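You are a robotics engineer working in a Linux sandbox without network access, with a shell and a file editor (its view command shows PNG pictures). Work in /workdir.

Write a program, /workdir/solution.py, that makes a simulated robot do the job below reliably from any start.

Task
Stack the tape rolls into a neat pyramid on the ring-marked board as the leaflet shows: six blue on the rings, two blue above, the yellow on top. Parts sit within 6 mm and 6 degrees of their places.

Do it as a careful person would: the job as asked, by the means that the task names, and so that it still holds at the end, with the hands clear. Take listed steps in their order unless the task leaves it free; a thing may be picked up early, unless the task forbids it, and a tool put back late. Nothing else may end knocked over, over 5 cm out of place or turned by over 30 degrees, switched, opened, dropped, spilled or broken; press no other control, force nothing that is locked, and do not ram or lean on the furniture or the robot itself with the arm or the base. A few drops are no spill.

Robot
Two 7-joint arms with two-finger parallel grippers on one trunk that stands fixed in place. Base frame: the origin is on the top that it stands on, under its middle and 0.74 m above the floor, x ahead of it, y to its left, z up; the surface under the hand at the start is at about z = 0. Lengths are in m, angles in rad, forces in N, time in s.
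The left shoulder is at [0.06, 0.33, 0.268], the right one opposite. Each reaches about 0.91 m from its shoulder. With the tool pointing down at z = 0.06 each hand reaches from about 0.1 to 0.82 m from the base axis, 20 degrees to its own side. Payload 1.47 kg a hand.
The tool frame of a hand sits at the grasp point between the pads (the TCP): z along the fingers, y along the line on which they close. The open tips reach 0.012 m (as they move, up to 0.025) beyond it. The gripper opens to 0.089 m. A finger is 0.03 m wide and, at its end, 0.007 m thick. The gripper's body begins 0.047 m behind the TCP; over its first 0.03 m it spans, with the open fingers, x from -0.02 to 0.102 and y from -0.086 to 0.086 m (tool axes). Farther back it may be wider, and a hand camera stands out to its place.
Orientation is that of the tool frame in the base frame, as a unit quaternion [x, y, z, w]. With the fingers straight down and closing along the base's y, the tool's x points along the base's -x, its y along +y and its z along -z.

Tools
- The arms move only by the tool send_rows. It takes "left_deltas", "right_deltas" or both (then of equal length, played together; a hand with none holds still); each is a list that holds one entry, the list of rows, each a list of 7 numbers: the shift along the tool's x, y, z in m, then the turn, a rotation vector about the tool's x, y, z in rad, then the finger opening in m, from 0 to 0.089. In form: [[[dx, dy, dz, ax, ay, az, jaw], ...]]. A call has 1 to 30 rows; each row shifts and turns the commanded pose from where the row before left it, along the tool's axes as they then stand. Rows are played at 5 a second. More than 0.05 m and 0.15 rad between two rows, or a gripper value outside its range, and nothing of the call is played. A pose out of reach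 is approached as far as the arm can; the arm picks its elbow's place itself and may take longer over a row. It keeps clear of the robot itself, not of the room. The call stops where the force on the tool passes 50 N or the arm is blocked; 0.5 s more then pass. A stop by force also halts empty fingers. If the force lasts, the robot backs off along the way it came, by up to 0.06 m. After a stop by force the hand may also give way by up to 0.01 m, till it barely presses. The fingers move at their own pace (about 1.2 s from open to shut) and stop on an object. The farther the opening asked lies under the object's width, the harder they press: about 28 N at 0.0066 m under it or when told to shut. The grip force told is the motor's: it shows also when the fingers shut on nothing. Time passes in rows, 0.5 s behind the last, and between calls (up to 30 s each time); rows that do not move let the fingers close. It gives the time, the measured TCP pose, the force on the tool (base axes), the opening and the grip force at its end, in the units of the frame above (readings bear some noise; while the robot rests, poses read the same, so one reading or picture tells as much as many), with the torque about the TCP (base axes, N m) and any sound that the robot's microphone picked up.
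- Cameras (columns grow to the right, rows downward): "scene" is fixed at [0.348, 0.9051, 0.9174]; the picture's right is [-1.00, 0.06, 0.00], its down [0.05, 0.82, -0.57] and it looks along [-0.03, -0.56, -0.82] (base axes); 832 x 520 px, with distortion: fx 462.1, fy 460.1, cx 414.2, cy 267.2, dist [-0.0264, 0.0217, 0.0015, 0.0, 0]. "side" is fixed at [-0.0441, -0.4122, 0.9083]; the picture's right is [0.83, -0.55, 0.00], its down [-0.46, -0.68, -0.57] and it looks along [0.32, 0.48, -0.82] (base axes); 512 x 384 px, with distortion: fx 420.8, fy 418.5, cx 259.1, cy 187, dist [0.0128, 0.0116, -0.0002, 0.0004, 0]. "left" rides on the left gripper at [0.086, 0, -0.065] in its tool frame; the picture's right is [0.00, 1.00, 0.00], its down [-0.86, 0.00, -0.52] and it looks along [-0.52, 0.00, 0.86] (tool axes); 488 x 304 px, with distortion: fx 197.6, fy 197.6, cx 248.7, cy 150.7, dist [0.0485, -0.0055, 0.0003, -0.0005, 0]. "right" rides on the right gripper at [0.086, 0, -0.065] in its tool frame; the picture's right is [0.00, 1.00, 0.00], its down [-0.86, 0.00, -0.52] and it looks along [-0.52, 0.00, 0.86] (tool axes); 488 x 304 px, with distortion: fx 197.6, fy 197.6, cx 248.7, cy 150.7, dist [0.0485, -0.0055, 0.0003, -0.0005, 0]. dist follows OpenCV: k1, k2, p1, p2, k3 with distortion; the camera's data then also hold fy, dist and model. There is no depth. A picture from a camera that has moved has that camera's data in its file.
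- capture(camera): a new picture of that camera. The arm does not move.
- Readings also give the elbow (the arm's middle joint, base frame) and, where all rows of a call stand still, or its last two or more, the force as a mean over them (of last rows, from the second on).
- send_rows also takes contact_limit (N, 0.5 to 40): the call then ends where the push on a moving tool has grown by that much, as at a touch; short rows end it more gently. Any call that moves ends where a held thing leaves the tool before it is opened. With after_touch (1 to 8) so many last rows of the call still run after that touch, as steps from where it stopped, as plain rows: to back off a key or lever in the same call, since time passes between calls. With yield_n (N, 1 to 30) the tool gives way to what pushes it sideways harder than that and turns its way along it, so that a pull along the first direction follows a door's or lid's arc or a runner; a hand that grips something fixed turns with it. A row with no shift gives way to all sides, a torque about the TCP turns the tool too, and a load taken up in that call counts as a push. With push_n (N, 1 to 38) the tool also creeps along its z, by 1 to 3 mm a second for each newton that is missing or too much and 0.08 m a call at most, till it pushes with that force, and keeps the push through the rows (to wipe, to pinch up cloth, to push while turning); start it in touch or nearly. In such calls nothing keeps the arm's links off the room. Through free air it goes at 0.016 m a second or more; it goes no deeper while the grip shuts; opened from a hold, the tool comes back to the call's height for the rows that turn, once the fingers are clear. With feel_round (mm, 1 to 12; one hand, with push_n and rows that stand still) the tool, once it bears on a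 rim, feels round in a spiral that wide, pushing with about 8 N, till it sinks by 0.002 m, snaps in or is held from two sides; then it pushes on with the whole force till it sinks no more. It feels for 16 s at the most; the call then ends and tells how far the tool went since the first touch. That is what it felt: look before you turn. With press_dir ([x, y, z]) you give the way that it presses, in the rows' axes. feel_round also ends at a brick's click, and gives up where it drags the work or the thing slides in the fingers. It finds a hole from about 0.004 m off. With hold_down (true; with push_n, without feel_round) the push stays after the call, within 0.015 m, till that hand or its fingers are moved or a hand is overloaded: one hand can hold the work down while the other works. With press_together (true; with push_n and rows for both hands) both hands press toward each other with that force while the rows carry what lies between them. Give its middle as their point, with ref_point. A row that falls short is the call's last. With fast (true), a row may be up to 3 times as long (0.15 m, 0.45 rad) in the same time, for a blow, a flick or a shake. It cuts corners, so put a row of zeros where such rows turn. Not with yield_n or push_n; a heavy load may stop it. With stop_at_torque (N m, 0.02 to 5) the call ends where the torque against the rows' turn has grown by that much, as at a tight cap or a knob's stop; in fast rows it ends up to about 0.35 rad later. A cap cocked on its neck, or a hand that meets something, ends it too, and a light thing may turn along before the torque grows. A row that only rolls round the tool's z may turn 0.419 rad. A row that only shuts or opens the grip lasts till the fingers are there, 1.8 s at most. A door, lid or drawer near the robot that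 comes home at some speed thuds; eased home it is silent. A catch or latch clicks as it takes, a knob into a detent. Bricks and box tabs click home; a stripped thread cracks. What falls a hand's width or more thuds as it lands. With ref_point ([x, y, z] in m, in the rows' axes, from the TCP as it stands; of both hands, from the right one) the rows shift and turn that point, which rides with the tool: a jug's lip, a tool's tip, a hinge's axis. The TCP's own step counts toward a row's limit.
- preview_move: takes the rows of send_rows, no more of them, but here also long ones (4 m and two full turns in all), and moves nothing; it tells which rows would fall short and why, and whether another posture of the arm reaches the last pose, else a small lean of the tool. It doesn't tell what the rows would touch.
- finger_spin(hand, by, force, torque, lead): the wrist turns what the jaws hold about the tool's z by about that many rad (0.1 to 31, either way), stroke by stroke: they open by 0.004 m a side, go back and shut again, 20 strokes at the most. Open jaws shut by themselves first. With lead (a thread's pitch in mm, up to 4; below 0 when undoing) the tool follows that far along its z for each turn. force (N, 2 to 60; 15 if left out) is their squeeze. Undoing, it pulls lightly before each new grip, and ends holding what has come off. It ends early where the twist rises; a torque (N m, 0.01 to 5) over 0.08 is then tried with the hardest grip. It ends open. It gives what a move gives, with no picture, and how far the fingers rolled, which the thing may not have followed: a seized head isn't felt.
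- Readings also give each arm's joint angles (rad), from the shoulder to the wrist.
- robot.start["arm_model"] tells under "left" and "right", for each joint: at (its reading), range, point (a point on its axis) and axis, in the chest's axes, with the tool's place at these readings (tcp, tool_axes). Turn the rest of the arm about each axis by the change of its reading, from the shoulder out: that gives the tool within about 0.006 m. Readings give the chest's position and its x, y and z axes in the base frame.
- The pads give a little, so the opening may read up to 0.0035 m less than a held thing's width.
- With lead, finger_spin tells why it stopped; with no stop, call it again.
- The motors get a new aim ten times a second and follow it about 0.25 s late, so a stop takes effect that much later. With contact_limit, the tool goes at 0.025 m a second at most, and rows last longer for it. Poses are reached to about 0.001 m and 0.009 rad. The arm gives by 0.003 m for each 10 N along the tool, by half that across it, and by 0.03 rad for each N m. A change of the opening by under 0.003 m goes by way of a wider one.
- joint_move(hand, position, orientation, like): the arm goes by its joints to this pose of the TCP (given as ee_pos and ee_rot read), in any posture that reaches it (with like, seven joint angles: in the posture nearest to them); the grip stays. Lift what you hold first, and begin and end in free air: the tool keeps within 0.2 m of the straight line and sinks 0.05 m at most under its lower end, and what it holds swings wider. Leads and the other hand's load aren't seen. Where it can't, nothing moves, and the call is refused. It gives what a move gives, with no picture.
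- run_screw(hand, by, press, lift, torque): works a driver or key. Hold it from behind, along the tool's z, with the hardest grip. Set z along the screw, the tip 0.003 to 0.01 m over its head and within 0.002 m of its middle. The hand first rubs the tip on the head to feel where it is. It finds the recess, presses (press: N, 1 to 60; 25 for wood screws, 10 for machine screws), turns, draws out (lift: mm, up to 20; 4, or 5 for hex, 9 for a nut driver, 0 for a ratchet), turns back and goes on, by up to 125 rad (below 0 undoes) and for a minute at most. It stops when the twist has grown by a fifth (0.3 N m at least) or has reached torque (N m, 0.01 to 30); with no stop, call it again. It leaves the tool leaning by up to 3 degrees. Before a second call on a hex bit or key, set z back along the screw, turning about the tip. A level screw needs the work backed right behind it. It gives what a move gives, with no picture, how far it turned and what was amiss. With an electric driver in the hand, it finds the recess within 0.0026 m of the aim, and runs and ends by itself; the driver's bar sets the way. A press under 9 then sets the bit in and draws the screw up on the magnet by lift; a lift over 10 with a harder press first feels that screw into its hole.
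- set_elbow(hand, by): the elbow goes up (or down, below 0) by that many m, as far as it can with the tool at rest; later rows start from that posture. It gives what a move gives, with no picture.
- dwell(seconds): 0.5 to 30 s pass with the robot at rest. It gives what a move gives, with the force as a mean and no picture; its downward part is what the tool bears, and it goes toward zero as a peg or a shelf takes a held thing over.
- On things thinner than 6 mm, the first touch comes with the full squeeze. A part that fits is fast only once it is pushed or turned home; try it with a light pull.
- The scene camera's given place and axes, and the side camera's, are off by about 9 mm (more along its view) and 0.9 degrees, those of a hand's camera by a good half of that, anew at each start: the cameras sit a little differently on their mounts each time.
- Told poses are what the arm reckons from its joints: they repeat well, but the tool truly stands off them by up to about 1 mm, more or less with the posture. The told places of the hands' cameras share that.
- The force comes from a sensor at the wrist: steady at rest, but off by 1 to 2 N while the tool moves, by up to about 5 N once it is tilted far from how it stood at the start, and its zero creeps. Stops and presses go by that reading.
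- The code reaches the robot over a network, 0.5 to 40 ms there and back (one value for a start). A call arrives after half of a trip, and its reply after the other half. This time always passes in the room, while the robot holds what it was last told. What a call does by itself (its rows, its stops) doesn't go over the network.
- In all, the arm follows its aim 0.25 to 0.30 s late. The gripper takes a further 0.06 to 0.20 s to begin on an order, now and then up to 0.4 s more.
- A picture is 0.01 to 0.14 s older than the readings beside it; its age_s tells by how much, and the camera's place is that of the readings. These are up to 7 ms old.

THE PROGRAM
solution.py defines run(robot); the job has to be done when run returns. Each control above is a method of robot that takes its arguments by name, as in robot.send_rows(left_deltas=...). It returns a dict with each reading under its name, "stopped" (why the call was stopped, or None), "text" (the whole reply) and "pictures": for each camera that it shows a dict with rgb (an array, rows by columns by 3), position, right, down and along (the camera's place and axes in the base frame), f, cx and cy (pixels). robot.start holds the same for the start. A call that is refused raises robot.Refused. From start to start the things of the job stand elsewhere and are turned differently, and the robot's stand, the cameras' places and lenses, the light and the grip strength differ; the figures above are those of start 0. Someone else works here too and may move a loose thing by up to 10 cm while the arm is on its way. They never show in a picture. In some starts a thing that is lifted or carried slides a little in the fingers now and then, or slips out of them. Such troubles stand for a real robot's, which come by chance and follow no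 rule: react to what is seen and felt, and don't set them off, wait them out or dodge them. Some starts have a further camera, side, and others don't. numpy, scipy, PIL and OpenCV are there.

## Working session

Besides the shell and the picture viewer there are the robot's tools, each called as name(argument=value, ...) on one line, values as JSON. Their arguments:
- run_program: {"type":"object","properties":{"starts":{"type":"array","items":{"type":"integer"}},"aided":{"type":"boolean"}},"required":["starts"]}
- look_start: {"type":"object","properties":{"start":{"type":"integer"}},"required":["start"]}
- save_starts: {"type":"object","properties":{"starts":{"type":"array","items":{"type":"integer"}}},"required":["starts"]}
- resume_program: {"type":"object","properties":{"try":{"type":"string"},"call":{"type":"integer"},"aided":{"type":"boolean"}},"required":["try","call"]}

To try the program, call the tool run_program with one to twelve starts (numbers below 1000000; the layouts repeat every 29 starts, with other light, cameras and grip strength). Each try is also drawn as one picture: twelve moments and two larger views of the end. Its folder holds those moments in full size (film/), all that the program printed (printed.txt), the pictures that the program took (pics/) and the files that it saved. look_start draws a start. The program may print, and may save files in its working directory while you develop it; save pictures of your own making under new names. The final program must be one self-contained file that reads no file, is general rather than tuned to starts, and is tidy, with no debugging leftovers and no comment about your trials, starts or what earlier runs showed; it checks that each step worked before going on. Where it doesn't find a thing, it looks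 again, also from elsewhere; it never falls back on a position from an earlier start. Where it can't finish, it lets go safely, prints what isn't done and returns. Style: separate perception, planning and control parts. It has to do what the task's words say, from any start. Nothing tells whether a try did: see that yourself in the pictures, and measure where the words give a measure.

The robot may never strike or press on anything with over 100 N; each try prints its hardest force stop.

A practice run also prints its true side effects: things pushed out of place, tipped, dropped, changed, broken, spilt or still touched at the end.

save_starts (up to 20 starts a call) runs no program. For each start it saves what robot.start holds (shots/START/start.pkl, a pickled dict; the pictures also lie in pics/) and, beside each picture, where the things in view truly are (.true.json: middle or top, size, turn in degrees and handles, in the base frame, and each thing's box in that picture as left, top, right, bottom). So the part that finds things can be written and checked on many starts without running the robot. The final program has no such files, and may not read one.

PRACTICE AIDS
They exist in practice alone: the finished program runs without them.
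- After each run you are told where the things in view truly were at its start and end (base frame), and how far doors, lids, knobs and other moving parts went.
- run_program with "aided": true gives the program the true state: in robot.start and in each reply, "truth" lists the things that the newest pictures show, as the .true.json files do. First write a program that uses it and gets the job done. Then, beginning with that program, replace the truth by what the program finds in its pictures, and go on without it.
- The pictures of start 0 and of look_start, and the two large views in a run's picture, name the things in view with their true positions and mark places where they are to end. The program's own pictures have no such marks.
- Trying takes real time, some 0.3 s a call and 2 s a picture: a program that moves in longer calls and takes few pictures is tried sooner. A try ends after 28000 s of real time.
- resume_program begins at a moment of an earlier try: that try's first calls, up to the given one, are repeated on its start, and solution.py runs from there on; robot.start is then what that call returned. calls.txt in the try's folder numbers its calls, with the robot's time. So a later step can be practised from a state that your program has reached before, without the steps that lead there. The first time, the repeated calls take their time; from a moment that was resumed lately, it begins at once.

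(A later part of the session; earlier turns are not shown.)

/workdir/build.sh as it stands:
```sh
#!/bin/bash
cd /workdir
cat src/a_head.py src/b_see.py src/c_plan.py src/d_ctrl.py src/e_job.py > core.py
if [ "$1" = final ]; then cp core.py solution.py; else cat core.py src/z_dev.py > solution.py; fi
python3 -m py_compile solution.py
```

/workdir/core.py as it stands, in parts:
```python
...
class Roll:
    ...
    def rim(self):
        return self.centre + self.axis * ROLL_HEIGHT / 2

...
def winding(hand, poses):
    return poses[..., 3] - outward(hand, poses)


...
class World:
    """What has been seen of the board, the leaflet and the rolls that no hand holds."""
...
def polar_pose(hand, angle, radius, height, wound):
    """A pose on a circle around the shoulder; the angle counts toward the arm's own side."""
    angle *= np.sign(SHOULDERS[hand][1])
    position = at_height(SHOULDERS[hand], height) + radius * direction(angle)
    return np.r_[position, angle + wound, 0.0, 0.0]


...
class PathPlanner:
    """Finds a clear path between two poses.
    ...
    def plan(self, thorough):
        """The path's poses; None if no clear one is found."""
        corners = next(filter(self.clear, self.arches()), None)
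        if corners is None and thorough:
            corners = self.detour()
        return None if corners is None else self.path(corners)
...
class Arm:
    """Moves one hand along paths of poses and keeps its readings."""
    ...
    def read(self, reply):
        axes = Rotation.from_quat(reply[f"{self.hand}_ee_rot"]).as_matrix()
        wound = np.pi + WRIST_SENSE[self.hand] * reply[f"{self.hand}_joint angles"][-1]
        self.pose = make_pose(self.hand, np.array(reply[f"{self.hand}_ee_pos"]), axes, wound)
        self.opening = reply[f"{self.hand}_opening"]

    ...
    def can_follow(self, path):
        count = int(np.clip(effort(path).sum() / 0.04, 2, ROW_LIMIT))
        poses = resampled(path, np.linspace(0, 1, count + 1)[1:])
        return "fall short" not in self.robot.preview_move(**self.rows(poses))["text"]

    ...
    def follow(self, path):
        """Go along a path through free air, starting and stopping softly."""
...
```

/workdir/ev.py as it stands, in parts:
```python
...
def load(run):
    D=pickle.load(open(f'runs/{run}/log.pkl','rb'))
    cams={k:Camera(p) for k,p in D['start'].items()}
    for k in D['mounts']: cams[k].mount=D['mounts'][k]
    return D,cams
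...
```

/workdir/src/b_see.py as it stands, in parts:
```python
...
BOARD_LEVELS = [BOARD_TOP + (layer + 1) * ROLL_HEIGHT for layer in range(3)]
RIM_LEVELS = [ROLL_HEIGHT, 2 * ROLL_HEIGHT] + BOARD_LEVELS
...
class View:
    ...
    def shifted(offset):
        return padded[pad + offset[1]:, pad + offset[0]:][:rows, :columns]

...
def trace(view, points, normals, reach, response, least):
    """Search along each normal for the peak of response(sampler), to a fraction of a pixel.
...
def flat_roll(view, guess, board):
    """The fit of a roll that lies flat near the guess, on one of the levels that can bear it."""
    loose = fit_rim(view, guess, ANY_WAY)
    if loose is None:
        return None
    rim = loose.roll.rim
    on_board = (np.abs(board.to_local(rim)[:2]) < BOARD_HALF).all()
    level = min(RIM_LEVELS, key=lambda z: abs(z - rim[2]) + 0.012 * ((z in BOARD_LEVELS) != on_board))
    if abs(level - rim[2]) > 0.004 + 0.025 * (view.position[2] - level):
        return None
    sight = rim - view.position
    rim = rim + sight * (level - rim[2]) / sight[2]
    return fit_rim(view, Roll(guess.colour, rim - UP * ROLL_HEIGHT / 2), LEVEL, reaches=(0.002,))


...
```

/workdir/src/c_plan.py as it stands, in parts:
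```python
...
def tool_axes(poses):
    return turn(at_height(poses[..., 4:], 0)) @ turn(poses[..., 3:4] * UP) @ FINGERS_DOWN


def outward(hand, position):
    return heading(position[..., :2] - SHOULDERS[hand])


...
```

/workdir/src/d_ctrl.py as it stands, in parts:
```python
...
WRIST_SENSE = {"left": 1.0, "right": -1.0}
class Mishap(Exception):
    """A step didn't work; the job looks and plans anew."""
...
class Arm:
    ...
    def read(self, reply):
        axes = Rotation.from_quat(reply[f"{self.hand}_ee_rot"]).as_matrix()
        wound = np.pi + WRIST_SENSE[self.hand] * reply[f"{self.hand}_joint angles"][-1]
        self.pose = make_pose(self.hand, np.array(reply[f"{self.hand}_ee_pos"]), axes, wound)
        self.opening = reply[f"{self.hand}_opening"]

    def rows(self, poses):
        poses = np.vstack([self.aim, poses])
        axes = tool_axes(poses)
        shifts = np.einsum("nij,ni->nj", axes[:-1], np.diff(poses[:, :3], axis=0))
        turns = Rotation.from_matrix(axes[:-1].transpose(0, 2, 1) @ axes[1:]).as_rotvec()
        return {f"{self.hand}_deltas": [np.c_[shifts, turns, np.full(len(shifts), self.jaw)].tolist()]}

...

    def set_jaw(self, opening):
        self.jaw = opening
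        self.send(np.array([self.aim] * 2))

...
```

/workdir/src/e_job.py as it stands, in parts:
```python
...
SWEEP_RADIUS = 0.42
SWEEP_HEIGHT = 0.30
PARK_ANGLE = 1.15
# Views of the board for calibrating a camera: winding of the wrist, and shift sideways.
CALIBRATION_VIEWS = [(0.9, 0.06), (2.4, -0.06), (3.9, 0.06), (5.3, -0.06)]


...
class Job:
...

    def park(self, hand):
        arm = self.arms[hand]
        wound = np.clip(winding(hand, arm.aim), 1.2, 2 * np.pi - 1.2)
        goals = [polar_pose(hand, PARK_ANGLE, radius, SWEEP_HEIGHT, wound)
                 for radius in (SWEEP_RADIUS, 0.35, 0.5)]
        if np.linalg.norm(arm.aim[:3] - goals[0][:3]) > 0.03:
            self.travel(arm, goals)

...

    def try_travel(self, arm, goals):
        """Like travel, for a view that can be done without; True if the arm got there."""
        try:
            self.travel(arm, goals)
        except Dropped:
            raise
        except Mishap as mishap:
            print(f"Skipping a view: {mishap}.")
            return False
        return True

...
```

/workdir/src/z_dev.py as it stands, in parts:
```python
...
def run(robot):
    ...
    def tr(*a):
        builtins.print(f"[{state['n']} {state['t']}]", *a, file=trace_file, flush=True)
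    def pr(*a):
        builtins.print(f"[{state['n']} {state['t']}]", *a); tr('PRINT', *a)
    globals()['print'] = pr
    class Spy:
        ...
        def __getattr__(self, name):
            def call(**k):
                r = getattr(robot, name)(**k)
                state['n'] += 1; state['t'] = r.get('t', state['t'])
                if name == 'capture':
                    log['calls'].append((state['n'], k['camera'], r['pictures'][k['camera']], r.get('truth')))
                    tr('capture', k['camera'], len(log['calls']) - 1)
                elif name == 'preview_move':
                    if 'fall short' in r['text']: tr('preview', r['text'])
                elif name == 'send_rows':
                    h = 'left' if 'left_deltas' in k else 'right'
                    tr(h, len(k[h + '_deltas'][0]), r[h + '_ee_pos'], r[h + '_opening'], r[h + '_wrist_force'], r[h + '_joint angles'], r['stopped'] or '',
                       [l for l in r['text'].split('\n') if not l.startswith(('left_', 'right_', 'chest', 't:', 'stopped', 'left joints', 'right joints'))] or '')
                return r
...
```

```bash
cd /workdir && cat > jt.py <<'EOF'
import re,sys,numpy as np
np.set_printoptions(precision=2,suppress=True,linewidth=200)
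last=None
for l in open(f'runs/{sys.argv[1]}/trace.txt'):
    m=re.match(r'\[(\d+) [\d.]+\] (left|right) (\d+) \[(.*?)\] \S+ \[.*?\] \[(.*?)\]',l)
    if m and m[2]==sys.argv[2] and int(sys.argv[3])<=int(m[1])<=int(sys.argv[4]):
        p=np.array(eval(m[4])); q=np.array(eval(m[5])); s=1 if m[2]=='left' else -1
        d=p[:2]-[0.06,0.33*s]
        if last is None or np.abs(q-last).max()>0.25: print(m[1],m[3],f'a {np.arctan2(d[1],d[0]):5.2f} r {np.hypot(*d):.2f} z {p[2]:.2f}',q); last=q
EOF
python3 jt.py 009_start22 right 0 146; echo; python3 jt.py 009_start24 right 100 300
```

```text
2 23 a -1.15 r 0.42 z 0.30 [ 0.3  -0.67 -1.11  2.01 -0.59  1.48 -1.44]
37 20 a  0.15 r 0.28 z 0.24 [ 0.76 -0.79 -0.5   2.59 -0.36  1.3  -1.71]
38 20 a  1.07 r 0.53 z 0.19 [ 1.35  0.23 -0.3   1.88  0.08  1.04 -2.21]
41 15 a  1.10 r 0.66 z 0.24 [ 1.34  0.76 -0.45  0.97  0.3   1.47 -0.89]
44 16 a  1.13 r 0.64 z 0.19 [ 1.6   0.73 -0.73  1.28  0.48  1.31  0.49]
47 16 a  1.10 r 0.49 z 0.24 [ 2.38  0.33 -1.42  1.91  0.35  1.2   1.98]
50 9 a  1.18 r 0.55 z 0.10 [ 2.03  0.66 -1.    1.86  0.66  0.99  1.81]
53 16 a  1.18 r 0.61 z 0.08 [ 1.66  0.74 -0.61  1.58  0.48  0.98  0.45]
56 15 a  1.01 r 0.62 z 0.10 [ 1.32  0.67 -0.41  1.53  0.3   1.   -0.93]
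59 15 a  1.01 r 0.55 z 0.08 [ 1.19  0.45 -0.19  1.92  0.12  0.78 -2.24]
62 17 a  0.35 r 0.42 z 0.30 [ 0.92 -0.24 -0.51  2.05 -0.12  1.3  -1.47]
65 14 a  0.95 r 0.41 z 0.12 [ 1.18 -0.05 -0.23  2.44 -0.01  0.74 -1.66]
68 6 a  0.95 r 0.41 z 0.03 [ 1.15  0.18 -0.19  2.48  0.07  0.49 -1.72]
70 8 a  0.95 r 0.41 z 0.12 [ 1.14 -0.04 -0.19  2.43 -0.01  0.75 -1.66]
72 28 a  1.24 r 0.57 z 0.12 [ 1.54  0.46 -0.34  1.76  0.18  0.95  0.72]
81 23 a  0.22 r 0.41 z 0.21 [ 1.06 -0.27 -0.79  2.29 -0.22  1.05  1.02]
82 23 a -1.15 r 0.42 z 0.30 [ 0.22 -0.58 -1.09  2.02 -0.52  1.44  1.29]
118 17 a -0.32 r 0.51 z 0.20 [ 1.69 -0.43 -1.85  1.92 -0.46  1.14  1.32]
119 17 a  0.41 r 0.59 z 0.12 [ 2.74 -0.82 -2.07  1.64 -0.77  1.16  1.57]
126 21 a  1.02 r 0.51 z 0.12 [ 3.04 -0.69 -1.85  2.   -0.78  1.07  1.68]
129 8 a  1.02 r 0.51 z 0.05 [ 3.05 -0.95 -1.87  2.01 -1.07  1.08  1.84]
135 26 a  0.55 r 0.27 z 0.12 [ 1.85 -1.52 -1.18  2.75 -1.19  1.67 -1.12]
138 6 a  0.55 r 0.27 z 0.03 [ 1.83 -1.52 -1.51  2.81 -1.5   1.54 -1.12]
140 8 a  0.55 r 0.27 z 0.12 [ 1.86 -1.53 -1.18  2.75 -1.19  1.68 -1.12]
142 22 a  0.90 r 0.37 z 0.15 [ 2.33 -0.98 -1.27  2.45 -0.96  1.29  0.59]
143 22 a  1.25 r 0.46 z 0.12 [ 3.06 -0.73 -1.66  2.16 -0.85  1.09  2.38]

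118 17 a -0.34 r 0.52 z 0.20 [ 1.64 -0.67 -1.71  1.84 -0.69  1.28  1.46]
119 17 a  0.34 r 0.60 z 0.12 [ 2.68 -0.93 -1.99  1.55 -0.88  1.25  1.71]
126 22 a  0.89 r 0.54 z 0.12 [ 3.   -0.84 -1.85  1.85 -0.89  1.18  1.84]
135 21 a  1.17 r 0.29 z 0.12 [ 2.4  -1.19 -1.18  2.72 -1.06  1.38  0.26]
138 6 a  1.17 r 0.29 z 0.03 [ 2.49 -1.14 -1.52  2.76 -1.35  1.19  0.33]
140 8 a  1.17 r 0.29 z 0.12 [ 2.41 -1.19 -1.18  2.71 -1.06  1.38  0.25]
142 28 a  1.22 r 0.49 z 0.12 [ 1.79  0.24 -0.59  2.12  0.18  0.84  0.83]
151 17 a  0.38 r 0.28 z 0.12 [ 1.17 -0.69 -0.84  2.81 -0.62  0.94 -0.19]
154 6 a  0.38 r 0.28 z 0.03 [ 1.33 -0.32 -1.1   2.88 -0.62  0.5  -0.23]
156 8 a  0.38 r 0.28 z 0.12 [ 1.17 -0.69 -0.83  2.81 -0.62  0.94 -0.18]
158 21 a  1.03 r 0.51 z 0.12 [ 1.63  0.33 -0.64  2.03  0.25  0.87  0.72]
167 20 a  0.10 r 0.28 z 0.21 [ 0.9  -0.86 -0.67  2.64 -0.52  1.28  1.38]
168 20 a -1.15 r 0.42 z 0.30 [ 0.45 -0.85 -1.11  1.99 -0.74  1.61  1.53]
210 24 a  0.22 r 0.44 z 0.12 [ 1.96 -0.68 -1.62  2.24 -0.82  1.04  1.52]
213 6 a  0.22 r 0.44 z 0.03 [ 2.15 -0.75 -1.91  2.27 -1.    0.87  1.62]
215 8 a  0.22 r 0.44 z 0.12 [ 1.95 -0.67 -1.62  2.25 -0.81  1.03  1.51]
236 8 a  0.20 r 0.44 z 0.03 [ 2.12 -0.75 -1.91  2.27 -1.01  0.87  1.55]
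239 7 a  0.20 r 0.44 z 0.12 [ 1.93 -0.67 -1.63  2.24 -0.8   1.02  1.43]
242 7 a  0.32 r 0.51 z 0.12 [ 2.32 -0.75 -1.81  1.99 -0.83  1.11  1.4 ]
274 27 a -1.15 r 0.42 z 0.30 [ 0.39 -0.75 -1.13  1.99 -0.66  1.54  1.41]
```

```bash
cd /workdir && cp solution.py sol_dev_backup.py && cat core.py > solution.py && cat >> solution.py <<'EOF'

def run(robot):
    np.set_printoptions(precision=2, suppress=True, linewidth=200)
    hand='right'
    arm=Arm(robot,hand); arm.jaw=0.0
    def show(tag,r=None):
        r=r or robot.dwell(seconds=0.5); arm.read(r); arm.aim=arm.pose
        print(tag, r['t'], arm.pose, np.array(r[hand+'_joint angles']), r[hand+'_elbow'], r['stopped'], [l for l in r['text'].split('\n') if not l.startswith(('left_', 'right_', 'chest', 't:', 'stopped', 'left joints', 'right joints'))])
    W=World()
    def go(p):
        path=PathPlanner(W,hand,arm.aim,p).plan(True)
        ok=arm.can_follow(path); print('can',ok)
        if ok: arm.follow(path)
    show('start')
    w=winding(hand,arm.aim)
    go(polar_pose(hand,-0.2,0.3,0.28,w)); show('hub')
    show('elbow',robot.set_elbow(hand=hand,by=0.3))
    go(polar_pose(hand,-1.1,0.58,0.23,w)); show('goal')
    go(polar_pose(hand,1.15,0.42,0.3,w)); show('park')
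    show('elbow',robot.set_elbow(hand=hand,by=0.3))
    go(polar_pose(hand,-0.3,0.58,0.2,w)); show('out')
    go(polar_pose(hand,1.15,0.42,0.3,w)); show('park')
    r=robot.dwell(seconds=0.5)
    try:
        show('joint',robot.joint_move(hand=hand,position=r[hand+'_ee_pos'],orientation=r[hand+'_ee_rot'],like=[-1.15,-0.2,0,2.0,0,1.3,np.pi-w]))
    except robot.Refused as e: print('refused',e)
    go(polar_pose(hand,-0.3,0.58,0.2,w)); show('out')
    go(polar_pose(hand,-0.3,0.3,0.2,w)); show('in')
    show('elbow',robot.set_elbow(hand=hand,by=0.3))
    go(polar_pose(hand,1.15,0.3,0.3,w)); show('park.3')
    show('elbow',robot.set_elbow(hand=hand,by=0.3))
    go(polar_pose(hand,-0.3,0.58,0.2,w)); show('out')
EOF
```

```text
(no output)
```

resume_program(try="009_start24", call=215)

```text
start 24: the program ran to its end; ended at 443 s after 35 calls; force stops 0; side effects: st roll9 is still touched; picture: runs/010_start24/film.png
truly, at the start (base frame, m): ring-marked board middle [0.329, 0.198, 0.009], turned -12.0 degrees; tape roll middle [0.263, 0.522, 0.025], turned 91.0 degrees; tape roll middle [0.135, -0.071, 0.025], turned 19.0 degrees; tape roll middle [0.122, 0.592, 0.025], turned 99.0 degrees; tape roll middle [0.287, -0.205, 0.025], turned -167.0 degrees; tape roll middle [0.428, 0.45, 0.025], turned -178.0 degrees; tape roll middle [0.367, -0.053, 0.025], turned 122.0 degrees; tape roll middle [0.521, 0.612, 0.025], turned 160.0 degrees; tape roll middle [0.661, -0.101, 0.025], turned -123.0 degrees; tape roll middle [0.519, -0.201, 0.025], turned 97.0 degrees; leaflet middle [0.658, 0.223, 0.133], turned -88.0 degrees
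truly, at the end (base frame, m): ring-marked board middle [0.329, 0.198, 0.009], turned -12.0 degrees; tape roll middle [0.34, 0.248, 0.043], turned 82.0 degrees; tape roll middle [0.218, 0.168, 0.043], turned -64.0 degrees; tape roll middle [0.278, 0.209, 0.093], turned -13.0 degrees; tape roll middle [0.318, 0.149, 0.043], turned 142.0 degrees; tape roll middle [0.379, 0.188, 0.093], turned 136.0 degrees; tape roll middle [0.24, 0.269, 0.043], turned 21.0 degrees; tape roll middle [0.439, 0.228, 0.043], turned 64.0 degrees; tape roll middle [0.418, 0.128, 0.043], turned -93.0 degrees; tape roll middle [0.636, -0.122, 0.186], turned 100.0 degrees; leaflet middle [0.658, 0.223, 0.133], turned -88.0 degrees
start 377.2 [ 0.49 -0.23  0.12  2.45 -0.   -0.  ] [ 1.95 -0.67 -1.62  2.25 -0.81  1.03  1.51] [0.1769, -0.4821, 0.496] None []
can True
hub 381.1 [ 0.35 -0.27  0.28  2.42  0.    0.01] [ 1.32 -0.96 -0.76  2.39 -0.59  1.56  1.55] [0.041, -0.5499, 0.467] None []
elbow 382.6 [ 0.35 -0.27  0.28  2.42  0.01  0.  ] [ 0.56 -0.65 -0.29  2.44 -0.17  1.34  1.09] [-0.0469, -0.4161, 0.532] None ['right hand out of reach, approached as far as the arm can: row 1']
can True
goal 388.2 [ 0.32  0.19  0.23  3.32 -0.   -0.  ] [ 1.06  0.38  0.04  1.54 -0.02  1.22  0.93] [0.134, -0.1921, 0.521] None []
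can True
park 398.9 [ 0.23 -0.71  0.3   1.08  0.    0.  ] [ 0.11 -0.46 -1.04  2.03 -0.4   1.37  1.26] [-0.04, -0.3859, 0.5429] None []
elbow 400.0 [ 0.23 -0.71  0.3   1.08  0.    0.  ] [-0.16 -0.32 -0.86  2.04 -0.24  1.32  1.13] [-0.0041, -0.36, 0.557] None ['right hand out of reach, approached as far as the arm can: row 1']
can True
out 407.3 [ 0.61 -0.16  0.2   2.52 -0.    0.  ] [ 0.49  0.4  -0.23  1.6   0.09  1.15  0.86] [0.2093, -0.265, 0.517] None []
can True
park 414.6 [ 0.23 -0.71  0.3   1.08  0.   -0.  ] [-0.21 -0.3  -0.83  2.04 -0.23  1.32  1.11] [-0.0009, -0.3569, 0.558] None []
joint 417.4 [ 0.23 -0.71  0.3   1.08  0.    0.  ] [-1.12 -0.2  -0.03  2.05 -0.01  1.29  0.92] [0.056, -0.3261, 0.5658] None []
can True
out 424.7 [ 0.61 -0.16  0.2   2.52  0.   -0.  ] [-0.21  0.46  0.63  1.6  -0.28  1.17  1.1 ] [0.2299, -0.3338, 0.5129] None []
can True
in 428.9 [ 0.35 -0.24  0.2   2.53 -0.    0.  ] [-0.25 -0.65  0.5   2.63  0.32  1.12  0.63] [-0.0688, -0.2711, 0.5301] None []
elbow 429.9 [ 0.35 -0.24  0.2   2.53 -0.    0.  ] [-0.15 -0.62  0.41  2.63  0.26  1.1   0.69] [-0.0658, -0.2901, 0.535] None ['right hand out of reach, approached as far as the arm can: row 1']
can True
park.3 435.2 [ 0.18 -0.6   0.3   1.07 -0.   -0.  ] [-0.93 -0.63 -0.17  2.38 -0.1   1.38  1.02] [-0.0251, -0.2309, 0.536] None []
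elbow 436.1 [ 0.18 -0.6   0.3   1.07  0.   -0.  ] [-0.93 -0.63 -0.17  2.38 -0.1   1.38  1.02] [-0.0251, -0.2309, 0.536] None ['right hand out of reach, approached as far as the arm can: row 1']
can True
out 443.1 [ 0.61 -0.16  0.2   2.53  0.   -0.  ] [-0.09  0.43  0.48  1.61 -0.21  1.16  1.05] [0.225, -0.3201, 0.516] None []
```

```bash
cd /workdir && python3 - <<'EOF'
import numpy as np
np.set_printoptions(precision=2,suppress=True,linewidth=200)
R=np.load('joints.npy')
W=R[np.abs(R[:,6])>1.5]
print(len(R),len(W),(W[:,5]>0).sum())
print(W[W[:,5]>0][::3][:12])
print('j1 extremes'); E=R[np.abs(R[:,4])>2.6]; print(len(E), (E[:,5]>0).sum()); print(E[::12])
print('j2 extremes'); E=R[np.abs(R[:,5])>1.3]; print(len(E)); print(E[::5])
EOF
```

```text
2881 198 46
[[-1.    0.85  0.38  0.19 -1.41  0.38  2.31  2.41 -0.33  1.02 -1.9 ]
 [-1.    0.19  0.28  0.3   2.22  1.03 -2.46  2.37  0.57  1.66 -0.02]
 [ 1.    0.24  0.27  0.12  1.95  0.95 -2.16  2.82  0.84  1.15 -1.29]
 [ 1.    0.24  0.27  0.14  1.95  0.98 -2.2   2.8   0.81  1.21 -1.28]
 [ 1.   -0.93  0.41  0.12  2.46  0.86 -1.67  2.33  0.96  1.16 -1.35]
 [ 1.   -0.45  0.27  0.05  2.37  1.15 -1.73  2.82  1.29  1.22 -0.3 ]
 [ 1.   -1.23  0.36  0.12  2.82  1.36 -1.84  2.47  1.23  1.58  1.19]
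 [ 1.   -1.23  0.36  0.03  2.81  1.35 -1.57  2.53  1.45  1.39  1.17]
 [ 1.   -0.77  0.31  0.12  2.68  1.   -1.96  2.66  0.98  1.23 -0.51]
 [ 1.   -0.77  0.31  0.14  2.7   1.01 -2.    2.65  0.94  1.26 -0.5 ]
 [ 1.    0.8   0.29  0.09  1.35  0.69 -2.06  2.78  0.8   0.9   0.17]
 [ 1.    0.8   0.29  0.12  1.37  0.76 -2.14  2.75  0.75  1.01  0.18]]
j1 extremes
74 8
[[-1.    0.34  0.6   0.12  2.68 -0.93 -1.99  1.55 -0.88  1.25  1.71]
 [ 1.   -0.87  0.43  0.03  2.92 -0.5  -2.09  2.35 -0.74  0.67 -0.69]
 [-1.    0.41  0.59  0.03  2.79 -0.94 -2.17  1.68 -0.89  1.03  1.63]
 [-1.    1.25  0.46  0.12  3.05 -0.95 -1.58  2.15 -1.03  1.24  2.48]
 [-1.    1.24  0.46  0.1   3.06 -1.07 -1.57  2.15 -1.15  1.3   2.54]
 [-1.    1.24  0.46  0.1   3.05 -1.15 -1.55  2.15 -1.21  1.35 -0.72]
 [-1.    1.23  0.46  0.08  3.06 -1.23 -1.57  2.15 -1.28  1.38 -0.69]]
j2 extremes
22
[[ 1.    1.37  0.2   0.12 -0.32 -1.43 -1.04  2.91 -0.95  1.61 -0.7 ]
 [ 1.   -1.23  0.36  0.12  2.82  1.36 -1.84  2.47  1.23  1.58  1.19]
 [-1.    0.55  0.27  0.12  1.85 -1.52 -1.18  2.75 -1.19  1.67 -1.12]
 [-1.   -0.18  0.28  0.23  1.25 -1.45 -0.88  2.54 -0.92  1.83  0.17]
 [-1.    0.37  0.33  0.04  1.84 -1.47 -1.53  2.62 -1.49  1.51  0.1 ]]
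```

```bash
cd /workdir && python3 - <<'EOF'
s=open('src/d_ctrl.py').read()
s=s.replace('''        wound = np.pi + WRIST_SENSE[self.hand] * reply[f"{self.hand}_joint angles"][-1]
''','''        self.joints = reply[f"{self.hand}_joint angles"]
        wound = np.pi + WRIST_SENSE[self.hand] * self.joints[-1]
''')
s=s.replace('''    def set_jaw(self, opening):''','''    def wound_up(self):
        """Whether the shoulder has turned so far that it may not follow the next rows."""
        return abs(self.joints[0]) > 2.75

    def raise_elbow(self):
        """Return to the plain posture if the elbow has swung aside; the hand needs free air."""
        if abs(self.joints[2]) < 0.6:
            return
        sense = WRIST_SENSE[self.hand]
        plain = [-sense * outward(self.hand, self.pose), -0.3, 0.0, 2.2, 0.0, 1.3,
                 sense * (winding(self.hand, self.pose) - np.pi)]
        quaternion = Rotation.from_matrix(tool_axes(self.pose)).as_quat()
        try:
            self.read(self.robot.set_elbow(hand=self.hand, by=0.3))
            self.read(self.robot.joint_move(hand=self.hand, position=self.pose[:3].tolist(),
                                            orientation=quaternion.tolist(),
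                                            like=[float(angle) for angle in plain]))
        except self.robot.Refused as refusal:
            print(f"The {self.hand} arm keeps its posture: {refusal}")
        self.aim = self.pose

    def set_jaw(self, opening):''')
open('src/d_ctrl.py','w').write(s)

s=open('src/e_job.py').read()
a=s.index('    def park(self, hand):'); b=s.index('    def try_travel(')
s=s[:a]+'''    def park(self, hand, angle=PARK_ANGLE, radius=SWEEP_RADIUS):
        """Take the hand high up to its own side, with the arm in its plain posture."""
        arm = self.arms[hand]
        wound = np.clip(winding(hand, arm.aim), 1.2, 2 * np.pi - 1.2)
        goals = [polar_pose(hand, angle, radius + change, SWEEP_HEIGHT, wound)
                 for change in (0.0, -0.05, 0.05)]
        if np.linalg.norm(arm.aim[:3] - goals[0][:3]) > 0.03 and self.head_for(arm, goals) is None:
            raise Mishap(f"the {hand} arm has no clear way back")
        arm.raise_elbow()

    def head_for(self, arm, goals, back_off=np.zeros(3)):
        """Go to the first goal that the arm can work at, but stop that far short; returns it."""
        for thorough, goal in itertools.product((False, True), goals[:6]):
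            path = PathPlanner(self.world, arm.hand, arm.aim, shifted(goal, back_off),
                               arm.held).plan(thorough)
            if path is not None and arm.can_follow(np.vstack([path, goal])):
                arm.follow(path)
                return goal
        return None

    def travel(self, arm, goals, back_off=np.zeros(3)):
        """Like head_for; where the arm's posture hinders it, it starts afresh from over the table."""
        goal = self.head_for(arm, goals, back_off)
        if goals and (goal is None or arm.wound_up()):
            self.park(arm.hand, REST_ANGLE, REST_RADIUS)
            goal = self.head_for(arm, goals, back_off)
        if goal is None:
            raise Mishap(f"the {arm.hand} arm has no clear way")
        return goal

'''+s[b:]
s=s.replace("PARK_ANGLE = 1.15\n","PARK_ANGLE = 1.15\nREST_ANGLE = 0.4\nREST_RADIUS = 0.33\n")
open('src/e_job.py','w').write(s)

s=open('src/b_see.py').read()
s=s.replace('''    level = min(RIM_LEVELS, key=lambda z: abs(z - rim[2]) + 0.012 * ((z in BOARD_LEVELS) != on_board))
''','''    doubt = 0.07 * np.linalg.norm(rim - view.position)
    level = min(RIM_LEVELS, key=lambda z: abs(z - rim[2]) + doubt * ((z in BOARD_LEVELS) != on_board))
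''')
open('src/b_see.py','w').write(s)

s=open('src/z_dev.py').read()
s=s.replace('''        builtins.print(f"[{state['n']} {state['t']}]", *a); tr('PRINT', *a)''','''        if not str(a[0]).startswith('Set down'): builtins.print(f"[{state['n']} {state['t']}]", *a)
        tr('PRINT', *a)''')
s=s.replace('''                elif name == 'send_rows':''','''                elif name in ('joint_move', 'set_elbow'):
                    h = k['hand']; tr(name, h, r[h + '_ee_pos'], r[h + '_joint angles'], r['stopped'] or '')
                elif name == 'send_rows':''')
open('src/z_dev.py','w').write(s)
EOF
./build.sh
```

```text
(no output)
```

run_program(starts=[1000,2001,3002,40003,50004,60005,700006,800007,900008,109,210,311], aided=true)

```text
start 1000: the program ran to its end; ended at 425 s after 237 calls; force stops 0; side effects: none; picture: runs/011_start1000/film.png
truly, at the start (base frame, m): ring-marked board middle [0.335, 0.193, 0.009], turned -7.0 degrees; tape roll middle [0.196, 0.478, 0.025], turned -62.0 degrees; tape roll middle [0.268, -0.072, 0.025], turned -74.0 degrees; tape roll middle [0.294, 0.628, 0.025], turned 67.0 degrees; tape roll middle [0.195, -0.286, 0.025], turned -138.0 degrees; tape roll middle [0.405, 0.443, 0.025], turned 81.0 degrees; tape roll middle [0.426, -0.045, 0.025], turned 152.0 degrees; tape roll middle [0.562, 0.635, 0.025], turned 22.0 degrees; tape roll middle [0.609, -0.132, 0.025], turned 146.0 degrees; tape roll middle [0.435, -0.238, 0.025], turned -178.0 degrees; leaflet middle [0.648, 0.223, 0.133], turned -89.0 degrees
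truly, at the end (base frame, m): ring-marked board middle [0.335, 0.193, 0.009], turned -7.0 degrees; tape roll middle [0.286, 0.199, 0.093], turned -139.0 degrees; tape roll middle [0.24, 0.257, 0.043], turned 166.0 degrees; tape roll middle [0.342, 0.243, 0.043], turned -18.0 degrees; tape roll middle [0.228, 0.155, 0.043], turned 133.0 degrees; tape roll middle [0.387, 0.187, 0.093], turned 12.0 degrees; tape roll middle [0.431, 0.131, 0.043], turned 167.0 degrees; tape roll middle [0.443, 0.232, 0.043], turned -20.0 degrees; tape roll middle [0.33, 0.143, 0.043], turned -175.0 degrees; tape roll middle [0.335, 0.193, 0.143], turned -7.0 degrees; clamp disc middle [0.37, -0.79, 0.007], turned -90.0 degrees; filter wheel middle [0.37, -0.925, 0.009], turned -65.0 degrees
[235 418.2] The pyramid stands.

start 2001: the program ran to its end; ended at 122 s after 81 calls; force stops 0; side effects: none; picture: runs/011_start2001/film.png
truly, at the start (base frame, m): ring-marked board middle [0.31, 0.207, 0.009], turned -93.0 degrees; tape roll middle [0.25, 0.484, 0.025], turned -107.0 degrees; tape roll middle [0.186, -0.078, 0.025], turned -128.0 degrees; tape roll middle [0.248, 0.663, 0.025], turned -26.0 degrees; tape roll middle [0.239, -0.23, 0.025], turned 107.0 degrees; tape roll middle [0.432, 0.487, 0.025], turned 82.0 degrees; tape roll middle [0.374, -0.065, 0.025], turned 155.0 degrees; tape roll middle [0.482, 0.67, 0.025], turned 43.0 degrees; tape roll middle [0.571, -0.15, 0.025], turned 109.0 degrees; tape roll middle [0.406, -0.247, 0.025], turned -120.0 degrees; leaflet middle [0.634, 0.172, 0.133], turned -90.0 degrees
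truly, at the end (base frame, m): ring-marked board middle [0.31, 0.207, 0.009], turned -93.0 degrees; tape roll middle [0.25, 0.484, 0.025], turned -107.0 degrees; tape roll middle [0.186, -0.078, 0.025], turned -128.0 degrees; tape roll middle [0.248, 0.663, 0.025], turned -26.0 degrees; tape roll middle [0.239, -0.23, 0.025], turned 107.0 degrees; tape roll middle [0.432, 0.487, 0.025], turned 82.0 degrees; tape roll middle [0.374, -0.065, 0.025], turned 155.0 degrees; tape roll middle [0.482, 0.67, 0.025], turned 43.0 degrees; tape roll middle [0.571, -0.15, 0.025], turned 109.0 degrees; tape roll middle [0.406, -0.247, 0.025], turned -120.0 degrees; clamp disc middle [0.37, -0.79, 0.007], turned -90.0 degrees; filter wheel middle [0.37, -0.925, 0.009], turned -65.0 degrees
[76 109.8] Stopping: the right camera could not be calibrated on the rings.
[76 109.8] Not done: blue roll, back row, at -0.102 m along the board.
[76 109.8] Not done: blue roll, back row, at +0.000 m along the board.
[76 109.8] Not done: blue roll, back row, at +0.102 m along the board.
[76 109.8] Not done: blue roll, front row, at -0.102 m along the board.
[76 109.8] Not done: blue roll, front row, at +0.000 m along the board.
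[76 109.8] Not done: blue roll, front row, at +0.102 m along the board.
[76 109.8] Not done: blue roll, second layer, at -0.051 m along the board.
[76 109.8] Not done: blue roll, second layer, at +0.051 m along the board.
[76 109.8] Not done: yellow roll, top, at +0.000 m along the board.

start 3002: the program ran to its end; ended at 409 s after 234 calls; force stops 0; side effects: none; picture: runs/011_start3002/film.png
truly, at the start (base frame, m): ring-marked board middle [0.278, -0.108, 0.009], turned 166.0 degrees; tape roll middle [0.151, 0.146, 0.025], turned -47.0 degrees; tape roll middle [0.218, -0.353, 0.025], turned -67.0 degrees; tape roll middle [0.308, 0.344, 0.025], turned 105.0 degrees; tape roll middle [0.164, -0.509, 0.025], turned -120.0 degrees; tape roll middle [0.424, 0.139, 0.025], turned -122.0 degrees; tape roll middle [0.404, -0.361, 0.025], turned 143.0 degrees; tape roll middle [0.456, 0.312, 0.025], turned 65.0 degrees; tape roll middle [0.632, -0.367, 0.025], turned -177.0 degrees; tape roll middle [0.308, -0.52, 0.025], turned -95.0 degrees; leaflet middle [0.623, -0.038, 0.133], turned -92.0 degrees
truly, at the end (base frame, m): ring-marked board middle [0.278, -0.108, 0.009], turned 166.0 degrees; tape roll middle [0.191, -0.035, 0.043], turned -95.0 degrees; tape roll middle [0.229, -0.096, 0.093], turned -3.0 degrees; tape roll middle [0.291, -0.059, 0.043], turned 44.0 degrees; tape roll middle [0.165, -0.134, 0.043], turned -26.0 degrees; tape roll middle [0.266, -0.157, 0.043], turned -69.0 degrees; tape roll middle [0.328, -0.121, 0.093], turned -175.0 degrees; tape roll middle [0.39, -0.084, 0.043], turned 10.0 degrees; tape roll middle [0.365, -0.182, 0.043], turned -133.0 degrees; tape roll middle [0.278, -0.109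, 0.143], turned -13.0 degrees
[230 397.5] The pyramid stands.

start 40003: the program ran to its end; ended at 409 s after 231 calls; force stops 0; side effects: none; picture: runs/011_start40003/film.png
truly, at the start (base frame, m): ring-marked board middle [0.329, 0.248, 0.009], turned -90.0 degrees; tape roll middle [0.194, 0.518, 0.025], turned 13.0 degrees; tape roll middle [0.242, -0.023, 0.025], turned -55.0 degrees; tape roll middle [0.279, 0.697, 0.025], turned -61.0 degrees; tape roll middle [0.178, -0.214, 0.025], turned -76.0 degrees; tape roll middle [0.416, 0.54, 0.025], turned 86.0 degrees; tape roll middle [0.426, -0.039, 0.025], turned 166.0 degrees; tape roll middle [0.564, 0.614, 0.025], turned -163.0 degrees; tape roll middle [0.641, -0.029, 0.025], turned 47.0 degrees; tape roll middle [0.391, -0.249, 0.025], turned -112.0 degrees; leaflet middle [0.619, 0.291, 0.133], turned -83.0 degrees
truly, at the end (base frame, m): ring-marked board middle [0.329, 0.248, 0.009], turned -90.0 degrees; tape roll middle [0.328, 0.299, 0.093], turned -46.0 degrees; tape roll middle [0.277, 0.248, 0.043], turned 72.0 degrees; tape roll middle [0.277, 0.35, 0.043], turned -153.0 degrees; tape roll middle [0.277, 0.145, 0.043], turned 69.0 degrees; tape roll middle [0.379, 0.247, 0.043], turned -50.0 degrees; tape roll middle [0.327, 0.197, 0.093], turned -177.0 degrees; tape roll middle [0.38, 0.35, 0.043], turned 177.0 degrees; tape roll middle [0.38, 0.146, 0.043], turned 79.0 degrees; tape roll middle [0.33, 0.248, 0.143], turned -70.0 degrees; clamp disc middle [0.37, -0.74, 0.007], turned -90.0 degrees; filter wheel middle [0.37, -0.875, 0.009], turned -65.0 degrees
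[227 397.2] The pyramid stands.

start 50004: the program ran to its end; ended at 62 s after 42 calls; force stops 0; side effects: none; picture: runs/011_start50004/film.png
truly, at the start (base frame, m): ring-marked board middle [0.355, 0.25, 0.009], turned -90.0 degrees; tape roll middle [0.103, 0.499, 0.025], turned -44.0 degrees; tape roll middle [0.236, -0.01, 0.025], turned 95.0 degrees; tape roll middle [0.168, 0.651, 0.025], turned 115.0 degrees; tape roll middle [0.1, -0.128, 0.025], turned 90.0 degrees; tape roll middle [0.441, 0.514, 0.025], turned 8.0 degrees; tape roll middle [0.378, -0.027, 0.025], turned 151.0 degrees; tape roll middle [0.456, 0.675, 0.025], turned 104.0 degrees; tape roll middle [0.562, -0.042, 0.025], turned -89.0 degrees; tape roll middle [0.278, -0.21, 0.025], turned 168.0 degrees; leaflet middle [0.647, 0.299, 0.133], turned -89.0 degrees
truly, at the end (base frame, m): ring-marked board middle [0.355, 0.25, 0.009], turned -90.0 degrees; tape roll middle [0.103, 0.499, 0.025], turned -44.0 degrees; tape roll middle [0.236, -0.01, 0.025], turned 95.0 degrees; tape roll middle [0.168, 0.651, 0.025], turned 115.0 degrees; tape roll middle [0.1, -0.128, 0.025], turned 90.0 degrees; tape roll middle [0.441, 0.514, 0.025], turned 8.0 degrees; tape roll middle [0.378, -0.027, 0.025], turned 151.0 degrees; tape roll middle [0.456, 0.675, 0.025], turned 104.0 degrees; tape roll middle [0.562, -0.042, 0.025], turned -89.0 degrees; tape roll middle [0.278, -0.21, 0.025], turned 168.0 degrees; clamp disc middle [0.37, -0.74, 0.007], turned -90.0 degrees; filter wheel middle [0.37, -0.875, 0.009], turned -65.0 degrees
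[40 56.5] Stopping: the left camera could not be calibrated on the rings.
[40 56.5] Not done: blue roll, back row, at -0.102 m along the board.
[40 56.5] Not done: blue roll, back row, at +0.000 m along the board.
[40 56.5] Not done: blue roll, back row, at +0.102 m along the board.
[40 56.5] Not done: blue roll, front row, at -0.102 m along the board.
[40 56.5] Not done: blue roll, front row, at +0.000 m along the board.
[40 56.5] Not done: blue roll, front row, at +0.102 m along the board.
[40 56.5] Not done: blue roll, second layer, at -0.051 m along the board.
[40 56.5] Not done: blue roll, second layer, at +0.051 m along the board.
[40 56.5] Not done: yellow roll, top, at +0.000 m along the board.

start 60005: the program ran to its end; ended at 63 s after 42 calls; force stops 0; side effects: none; picture: runs/011_start60005/film.png
truly, at the start (base frame, m): ring-marked board middle [0.355, 0.25, 0.009], turned -90.0 degrees; tape roll middle [0.193, 0.512, 0.025], turned -91.0 degrees; tape roll middle [0.166, -0.014, 0.025], turned 35.0 degrees; tape roll middle [0.253, 0.669, 0.025], turned -34.0 degrees; tape roll middle [0.262, -0.16, 0.025], turned 78.0 degrees; tape roll middle [0.465, 0.511, 0.025], turned 120.0 degrees; tape roll middle [0.394, -0.011, 0.025], turned 20.0 degrees; tape roll middle [0.516, 0.744, 0.025], turned -134.0 degrees; tape roll middle [0.68, -0.074, 0.025], turned 125.0 degrees; tape roll middle [0.411, -0.176, 0.025], turned -54.0 degrees; leaflet middle [0.655, 0.237, 0.133], turned -87.0 degrees
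truly, at the end (base frame, m): ring-marked board middle [0.355, 0.25, 0.009], turned -90.0 degrees; tape roll middle [0.193, 0.512, 0.025], turned -91.0 degrees; tape roll middle [0.166, -0.014, 0.025], turned 35.0 degrees; tape roll middle [0.253, 0.669, 0.025], turned -34.0 degrees; tape roll middle [0.262, -0.16, 0.025], turned 78.0 degrees; tape roll middle [0.465, 0.511, 0.025], turned 120.0 degrees; tape roll middle [0.394, -0.011, 0.025], turned 20.0 degrees; tape roll middle [0.516, 0.744, 0.025], turned -134.0 degrees; tape roll middle [0.68, -0.074, 0.025], turned 125.0 degrees; tape roll middle [0.411, -0.176, 0.025], turned -54.0 degrees; clamp disc middle [0.37, -0.74, 0.007], turned -90.0 degrees; filter wheel middle [0.37, -0.875, 0.009], turned -65.0 degrees
[40 58.2] Stopping: the left camera could not be calibrated on the rings.
[40 58.2] Not done: blue roll, back row, at -0.102 m along the board.
[40 58.2] Not done: blue roll, back row, at +0.000 m along the board.
[40 58.2] Not done: blue roll, back row, at +0.102 m along the board.
[40 58.2] Not done: blue roll, front row, at -0.102 m along the board.
[40 58.2] Not done: blue roll, front row, at +0.000 m along the board.
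[40 58.2] Not done: blue roll, front row, at +0.102 m along the board.
[40 58.2] Not done: blue roll, second layer, at -0.051 m along the board.
[40 58.2] Not done: blue roll, second layer, at +0.051 m along the board.
[40 58.2] Not done: yellow roll, top, at +0.000 m along the board.

start 700006: the program ran to its end; ended at 408 s after 231 calls; force stops 0; side effects: none; picture: runs/011_start700006/film.png
truly, at the start (base frame, m): ring-marked board middle [0.355, 0.25, 0.009], turned -90.0 degrees; tape roll middle [0.193, 0.512, 0.025], turned -91.0 degrees; tape roll middle [0.166, -0.014, 0.025], turned 35.0 degrees; tape roll middle [0.253, 0.669, 0.025], turned -34.0 degrees; tape roll middle [0.262, -0.16, 0.025], turned 78.0 degrees; tape roll middle [0.465, 0.511, 0.025], turned 120.0 degrees; tape roll middle [0.394, -0.011, 0.025], turned 20.0 degrees; tape roll middle [0.516, 0.744, 0.025], turned -134.0 degrees; tape roll middle [0.68, -0.074, 0.025], turned 125.0 degrees; tape roll middle [0.411, -0.176, 0.025], turned -54.0 degrees; leaflet middle [0.655, 0.237, 0.133], turned -87.0 degrees
truly, at the end (base frame, m): ring-marked board middle [0.355, 0.25, 0.009], turned -90.0 degrees; tape roll middle [0.354, 0.3, 0.093], turned -153.0 degrees; tape roll middle [0.303, 0.147, 0.043], turned -23.0 degrees; tape roll middle [0.303, 0.351, 0.043], turned -157.0 degrees; tape roll middle [0.354, 0.198, 0.093], turned 116.0 degrees; tape roll middle [0.406, 0.249, 0.043], turned 51.0 degrees; tape roll middle [0.303, 0.249, 0.043], turned 154.0 degrees; tape roll middle [0.405, 0.352, 0.043], turned -171.0 degrees; tape roll middle [0.405, 0.147, 0.043], turned 112.0 degrees; tape roll middle [0.354, 0.249, 0.143], turned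 -20.0 degrees; clamp disc middle [0.37, -0.74, 0.007], turned -90.0 degrees; filter wheel middle [0.37, -0.875, 0.009], turned -65.0 degrees
[227 395.8] The pyramid stands.

start 800007: the program ran to its end; ended at 438 s after 234 calls; force stops 0; side effects: none; picture: runs/011_start800007/film.png
truly, at the start (base frame, m): ring-marked board middle [0.304, 0.251, 0.009], turned -91.0 degrees; tape roll middle [0.091, 0.487, 0.025], turned -54.0 degrees; tape roll middle [0.221, -0.022, 0.025], turned -28.0 degrees; tape roll middle [0.203, 0.723, 0.025], turned -15.0 degrees; tape roll middle [0.244, -0.195, 0.025], turned -117.0 degrees; tape roll middle [0.365, 0.539, 0.025], turned 75.0 degrees; tape roll middle [0.372, -0.019, 0.025], turned 146.0 degrees; tape roll middle [0.373, 0.735, 0.025], turned -131.0 degrees; tape roll middle [0.544, -0.009, 0.025], turned 61.0 degrees; tape roll middle [0.495, -0.203, 0.025], turned 141.0 degrees; leaflet middle [0.581, 0.3, 0.133], turned -92.0 degrees
truly, at the end (base frame, m): ring-marked board middle [0.304, 0.251, 0.009], turned -91.0 degrees; tape roll middle [0.255, 0.253, 0.043], turned 146.0 degrees; tape roll middle [0.306, 0.2, 0.093], turned 10.0 degrees; tape roll middle [0.257, 0.355, 0.043], turned -156.0 degrees; tape roll middle [0.255, 0.151, 0.043], turned 128.0 degrees; tape roll middle [0.307, 0.303, 0.093], turned 41.0 degrees; tape roll middle [0.358, 0.252, 0.043], turned -144.0 degrees; tape roll middle [0.358, 0.355, 0.043], turned -177.0 degrees; tape roll middle [0.355, 0.149, 0.043], turned 71.0 degrees; tape roll middle [0.305, 0.252, 0.143], turned -28.0 degrees; clamp disc middle [0.32, -0.74, 0.007], turned -90.0 degrees; filter wheel middle [0.32, -0.875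, 0.009], turned -65.0 degrees
[232 430.8] The pyramid stands.

start 900008: the program ran to its end; ended at 447 s after 243 calls; force stops 0; side effects: none; picture: runs/011_start900008/film.png
truly, at the start (base frame, m): ring-marked board middle [0.331, 0.192, 0.009], turned 179.0 degrees; tape roll middle [0.212, 0.405, 0.025], turned -111.0 degrees; tape roll middle [0.276, -0.035, 0.025], turned -53.0 degrees; tape roll middle [0.292, 0.652, 0.025], turned 24.0 degrees; tape roll middle [0.27, -0.224, 0.025], turned -4.0 degrees; tape roll middle [0.363, 0.433, 0.025], turned 94.0 degrees; tape roll middle [0.43, -0.016, 0.025], turned -10.0 degrees; tape roll middle [0.551, 0.557, 0.025], turned 165.0 degrees; tape roll middle [0.625, -0.067, 0.025], turned 28.0 degrees; tape roll middle [0.404, -0.227, 0.025], turned 126.0 degrees; leaflet middle [0.652, 0.246, 0.133], turned -92.0 degrees
truly, at the end (base frame, m): ring-marked board middle [0.331, 0.192, 0.009], turned 179.0 degrees; tape roll middle [0.28, 0.194, 0.093], turned 176.0 degrees; tape roll middle [0.231, 0.246, 0.043], turned -179.0 degrees; tape roll middle [0.332, 0.243, 0.043], turned 100.0 degrees; tape roll middle [0.228, 0.144, 0.043], turned 178.0 degrees; tape roll middle [0.383, 0.191, 0.093], turned 13.0 degrees; tape roll middle [0.432, 0.139, 0.043], turned 22.0 degrees; tape roll middle [0.435, 0.241, 0.043], turned 75.0 degrees; tape roll middle [0.33, 0.141, 0.043], turned 62.0 degrees; tape roll middle [0.331, 0.192, 0.143], turned -33.0 degrees; clamp disc middle [0.37, -0.79, 0.007], turned -90.0 degrees; filter wheel middle [0.37, -0.925, 0.009], turned -65.0 degrees
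[241 440.1] The pyramid stands.

start 109: the program ran to its end; ended at 451 s after 245 calls; force stops 0; side effects: none; picture: runs/011_start109/film.png
truly, at the start (base frame, m): ring-marked board middle [0.331, 0.192, 0.009], turned 179.0 degrees; tape roll middle [0.212, 0.405, 0.025], turned -111.0 degrees; tape roll middle [0.276, -0.035, 0.025], turned -53.0 degrees; tape roll middle [0.292, 0.652, 0.025], turned 24.0 degrees; tape roll middle [0.271, -0.224, 0.025], turned -3.0 degrees; tape roll middle [0.363, 0.434, 0.025], turned 94.0 degrees; tape roll middle [0.43, -0.016, 0.025], turned -10.0 degrees; tape roll middle [0.551, 0.557, 0.025], turned 165.0 degrees; tape roll middle [0.625, -0.066, 0.025], turned 28.0 degrees; tape roll middle [0.405, -0.226, 0.025], turned 126.0 degrees; leaflet middle [0.652, 0.247, 0.133], turned -92.0 degrees
truly, at the end (base frame, m): ring-marked board middle [0.331, 0.192, 0.009], turned 179.0 degrees; tape roll middle [0.282, 0.194, 0.093], turned 178.0 degrees; tape roll middle [0.231, 0.245, 0.043], turned -179.0 degrees; tape roll middle [0.333, 0.242, 0.043], turned 98.0 degrees; tape roll middle [0.229, 0.143, 0.043], turned 176.0 degrees; tape roll middle [0.384, 0.19, 0.093], turned 9.0 degrees; tape roll middle [0.433, 0.138, 0.043], turned 29.0 degrees; tape roll middle [0.437, 0.24, 0.043], turned 76.0 degrees; tape roll middle [0.33, 0.143, 0.043], turned 59.0 degrees; tape roll middle [0.333, 0.193, 0.143], turned -33.0 degrees; clamp disc middle [0.37, -0.79, 0.007], turned -90.0 degrees; filter wheel middle [0.37, -0.925, 0.009], turned -65.0 degrees
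[243 443.6] The pyramid stands.

start 210: the program ran to its end; ended at 418 s after 239 calls; force stops 0; side effects: none; picture: runs/011_start210/film.png
truly, at the start (base frame, m): ring-marked board middle [0.355, 0.2, 0.009], turned -90.0 degrees; tape roll middle [0.276, 0.527, 0.025], turned -130.0 degrees; tape roll middle [0.326, -0.087, 0.025], turned -84.0 degrees; tape roll middle [0.272, 0.681, 0.025], turned 19.0 degrees; tape roll middle [0.087, -0.199, 0.025], turned -125.0 degrees; tape roll middle [0.45, 0.459, 0.025], turned -100.0 degrees; tape roll middle [0.463, -0.096, 0.025], turned -159.0 degrees; tape roll middle [0.46, 0.639, 0.025], turned -173.0 degrees; tape roll middle [0.626, -0.15, 0.025], turned 178.0 degrees; tape roll middle [0.338, -0.317, 0.025], turned 163.0 degrees; leaflet middle [0.652, 0.201, 0.133], turned -88.0 degrees
truly, at the end (base frame, m): ring-marked board middle [0.355, 0.2, 0.009], turned -90.0 degrees; tape roll middle [0.355, 0.251, 0.093], turned 149.0 degrees; tape roll middle [0.304, 0.2, 0.043], turned -61.0 degrees; tape roll middle [0.305, 0.301, 0.043], turned -43.0 degrees; tape roll middle [0.304, 0.098, 0.043], turned -25.0 degrees; tape roll middle [0.406, 0.199, 0.043], turned -82.0 degrees; tape roll middle [0.354, 0.149, 0.093], turned -146.0 degrees; tape roll middle [0.406, 0.302, 0.043], turned 146.0 degrees; tape roll middle [0.406, 0.098, 0.043], turned -147.0 degrees; tape roll middle [0.355, 0.2, 0.143], turned 160.0 degrees; clamp disc middle [0.37, -0.79, 0.007], turned -90.0 degrees; filter wheel middle [0.37, -0.925, 0.009], turned -65.0 degrees
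[237 410.0] The pyramid stands.

start 311: the program ran to its end; ended at 436 s after 240 calls; force stops 0; side effects: none; picture: runs/011_start311/film.png
truly, at the start (base frame, m): ring-marked board middle [0.355, 0.2, 0.009], turned -90.0 degrees; tape roll middle [0.236, 0.45, 0.025], turned 6.0 degrees; tape roll middle [0.265, -0.083, 0.025], turned -23.0 degrees; tape roll middle [0.235, 0.636, 0.025], turned 179.0 degrees; tape roll middle [0.283, -0.243, 0.025], turned -125.0 degrees; tape roll middle [0.44, 0.484, 0.025], turned 173.0 degrees; tape roll middle [0.419, -0.069, 0.025], turned 133.0 degrees; tape roll middle [0.423, 0.665, 0.025], turned -157.0 degrees; tape roll middle [0.594, -0.104, 0.025], turned -29.0 degrees; tape roll middle [0.555, -0.271, 0.025], turned -44.0 degrees; leaflet middle [0.628, 0.24, 0.133], turned -91.0 degrees
truly, at the end (base frame, m): ring-marked board middle [0.355, 0.2, 0.009], turned -90.0 degrees; tape roll middle [0.355, 0.251, 0.093], turned -43.0 degrees; tape roll middle [0.304, 0.201, 0.043], turned 29.0 degrees; tape roll middle [0.304, 0.303, 0.043], turned 127.0 degrees; tape roll middle [0.304, 0.099, 0.043], turned 20.0 degrees; tape roll middle [0.406, 0.201, 0.043], turned -178.0 degrees; tape roll middle [0.356, 0.151, 0.093], turned 151.0 degrees; tape roll middle [0.406, 0.304, 0.043], turned 156.0 degrees; tape roll middle [0.406, 0.099, 0.043], turned -12.0 degrees; tape roll middle [0.356, 0.201, 0.143], turned 14.0 degrees; clamp disc middle [0.37, -0.79, 0.007], turned -90.0 degrees; filter wheel middle [0.37, -0.925, 0.009], turned -65.0 degrees
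[238 427.8] The pyramid stands.
```

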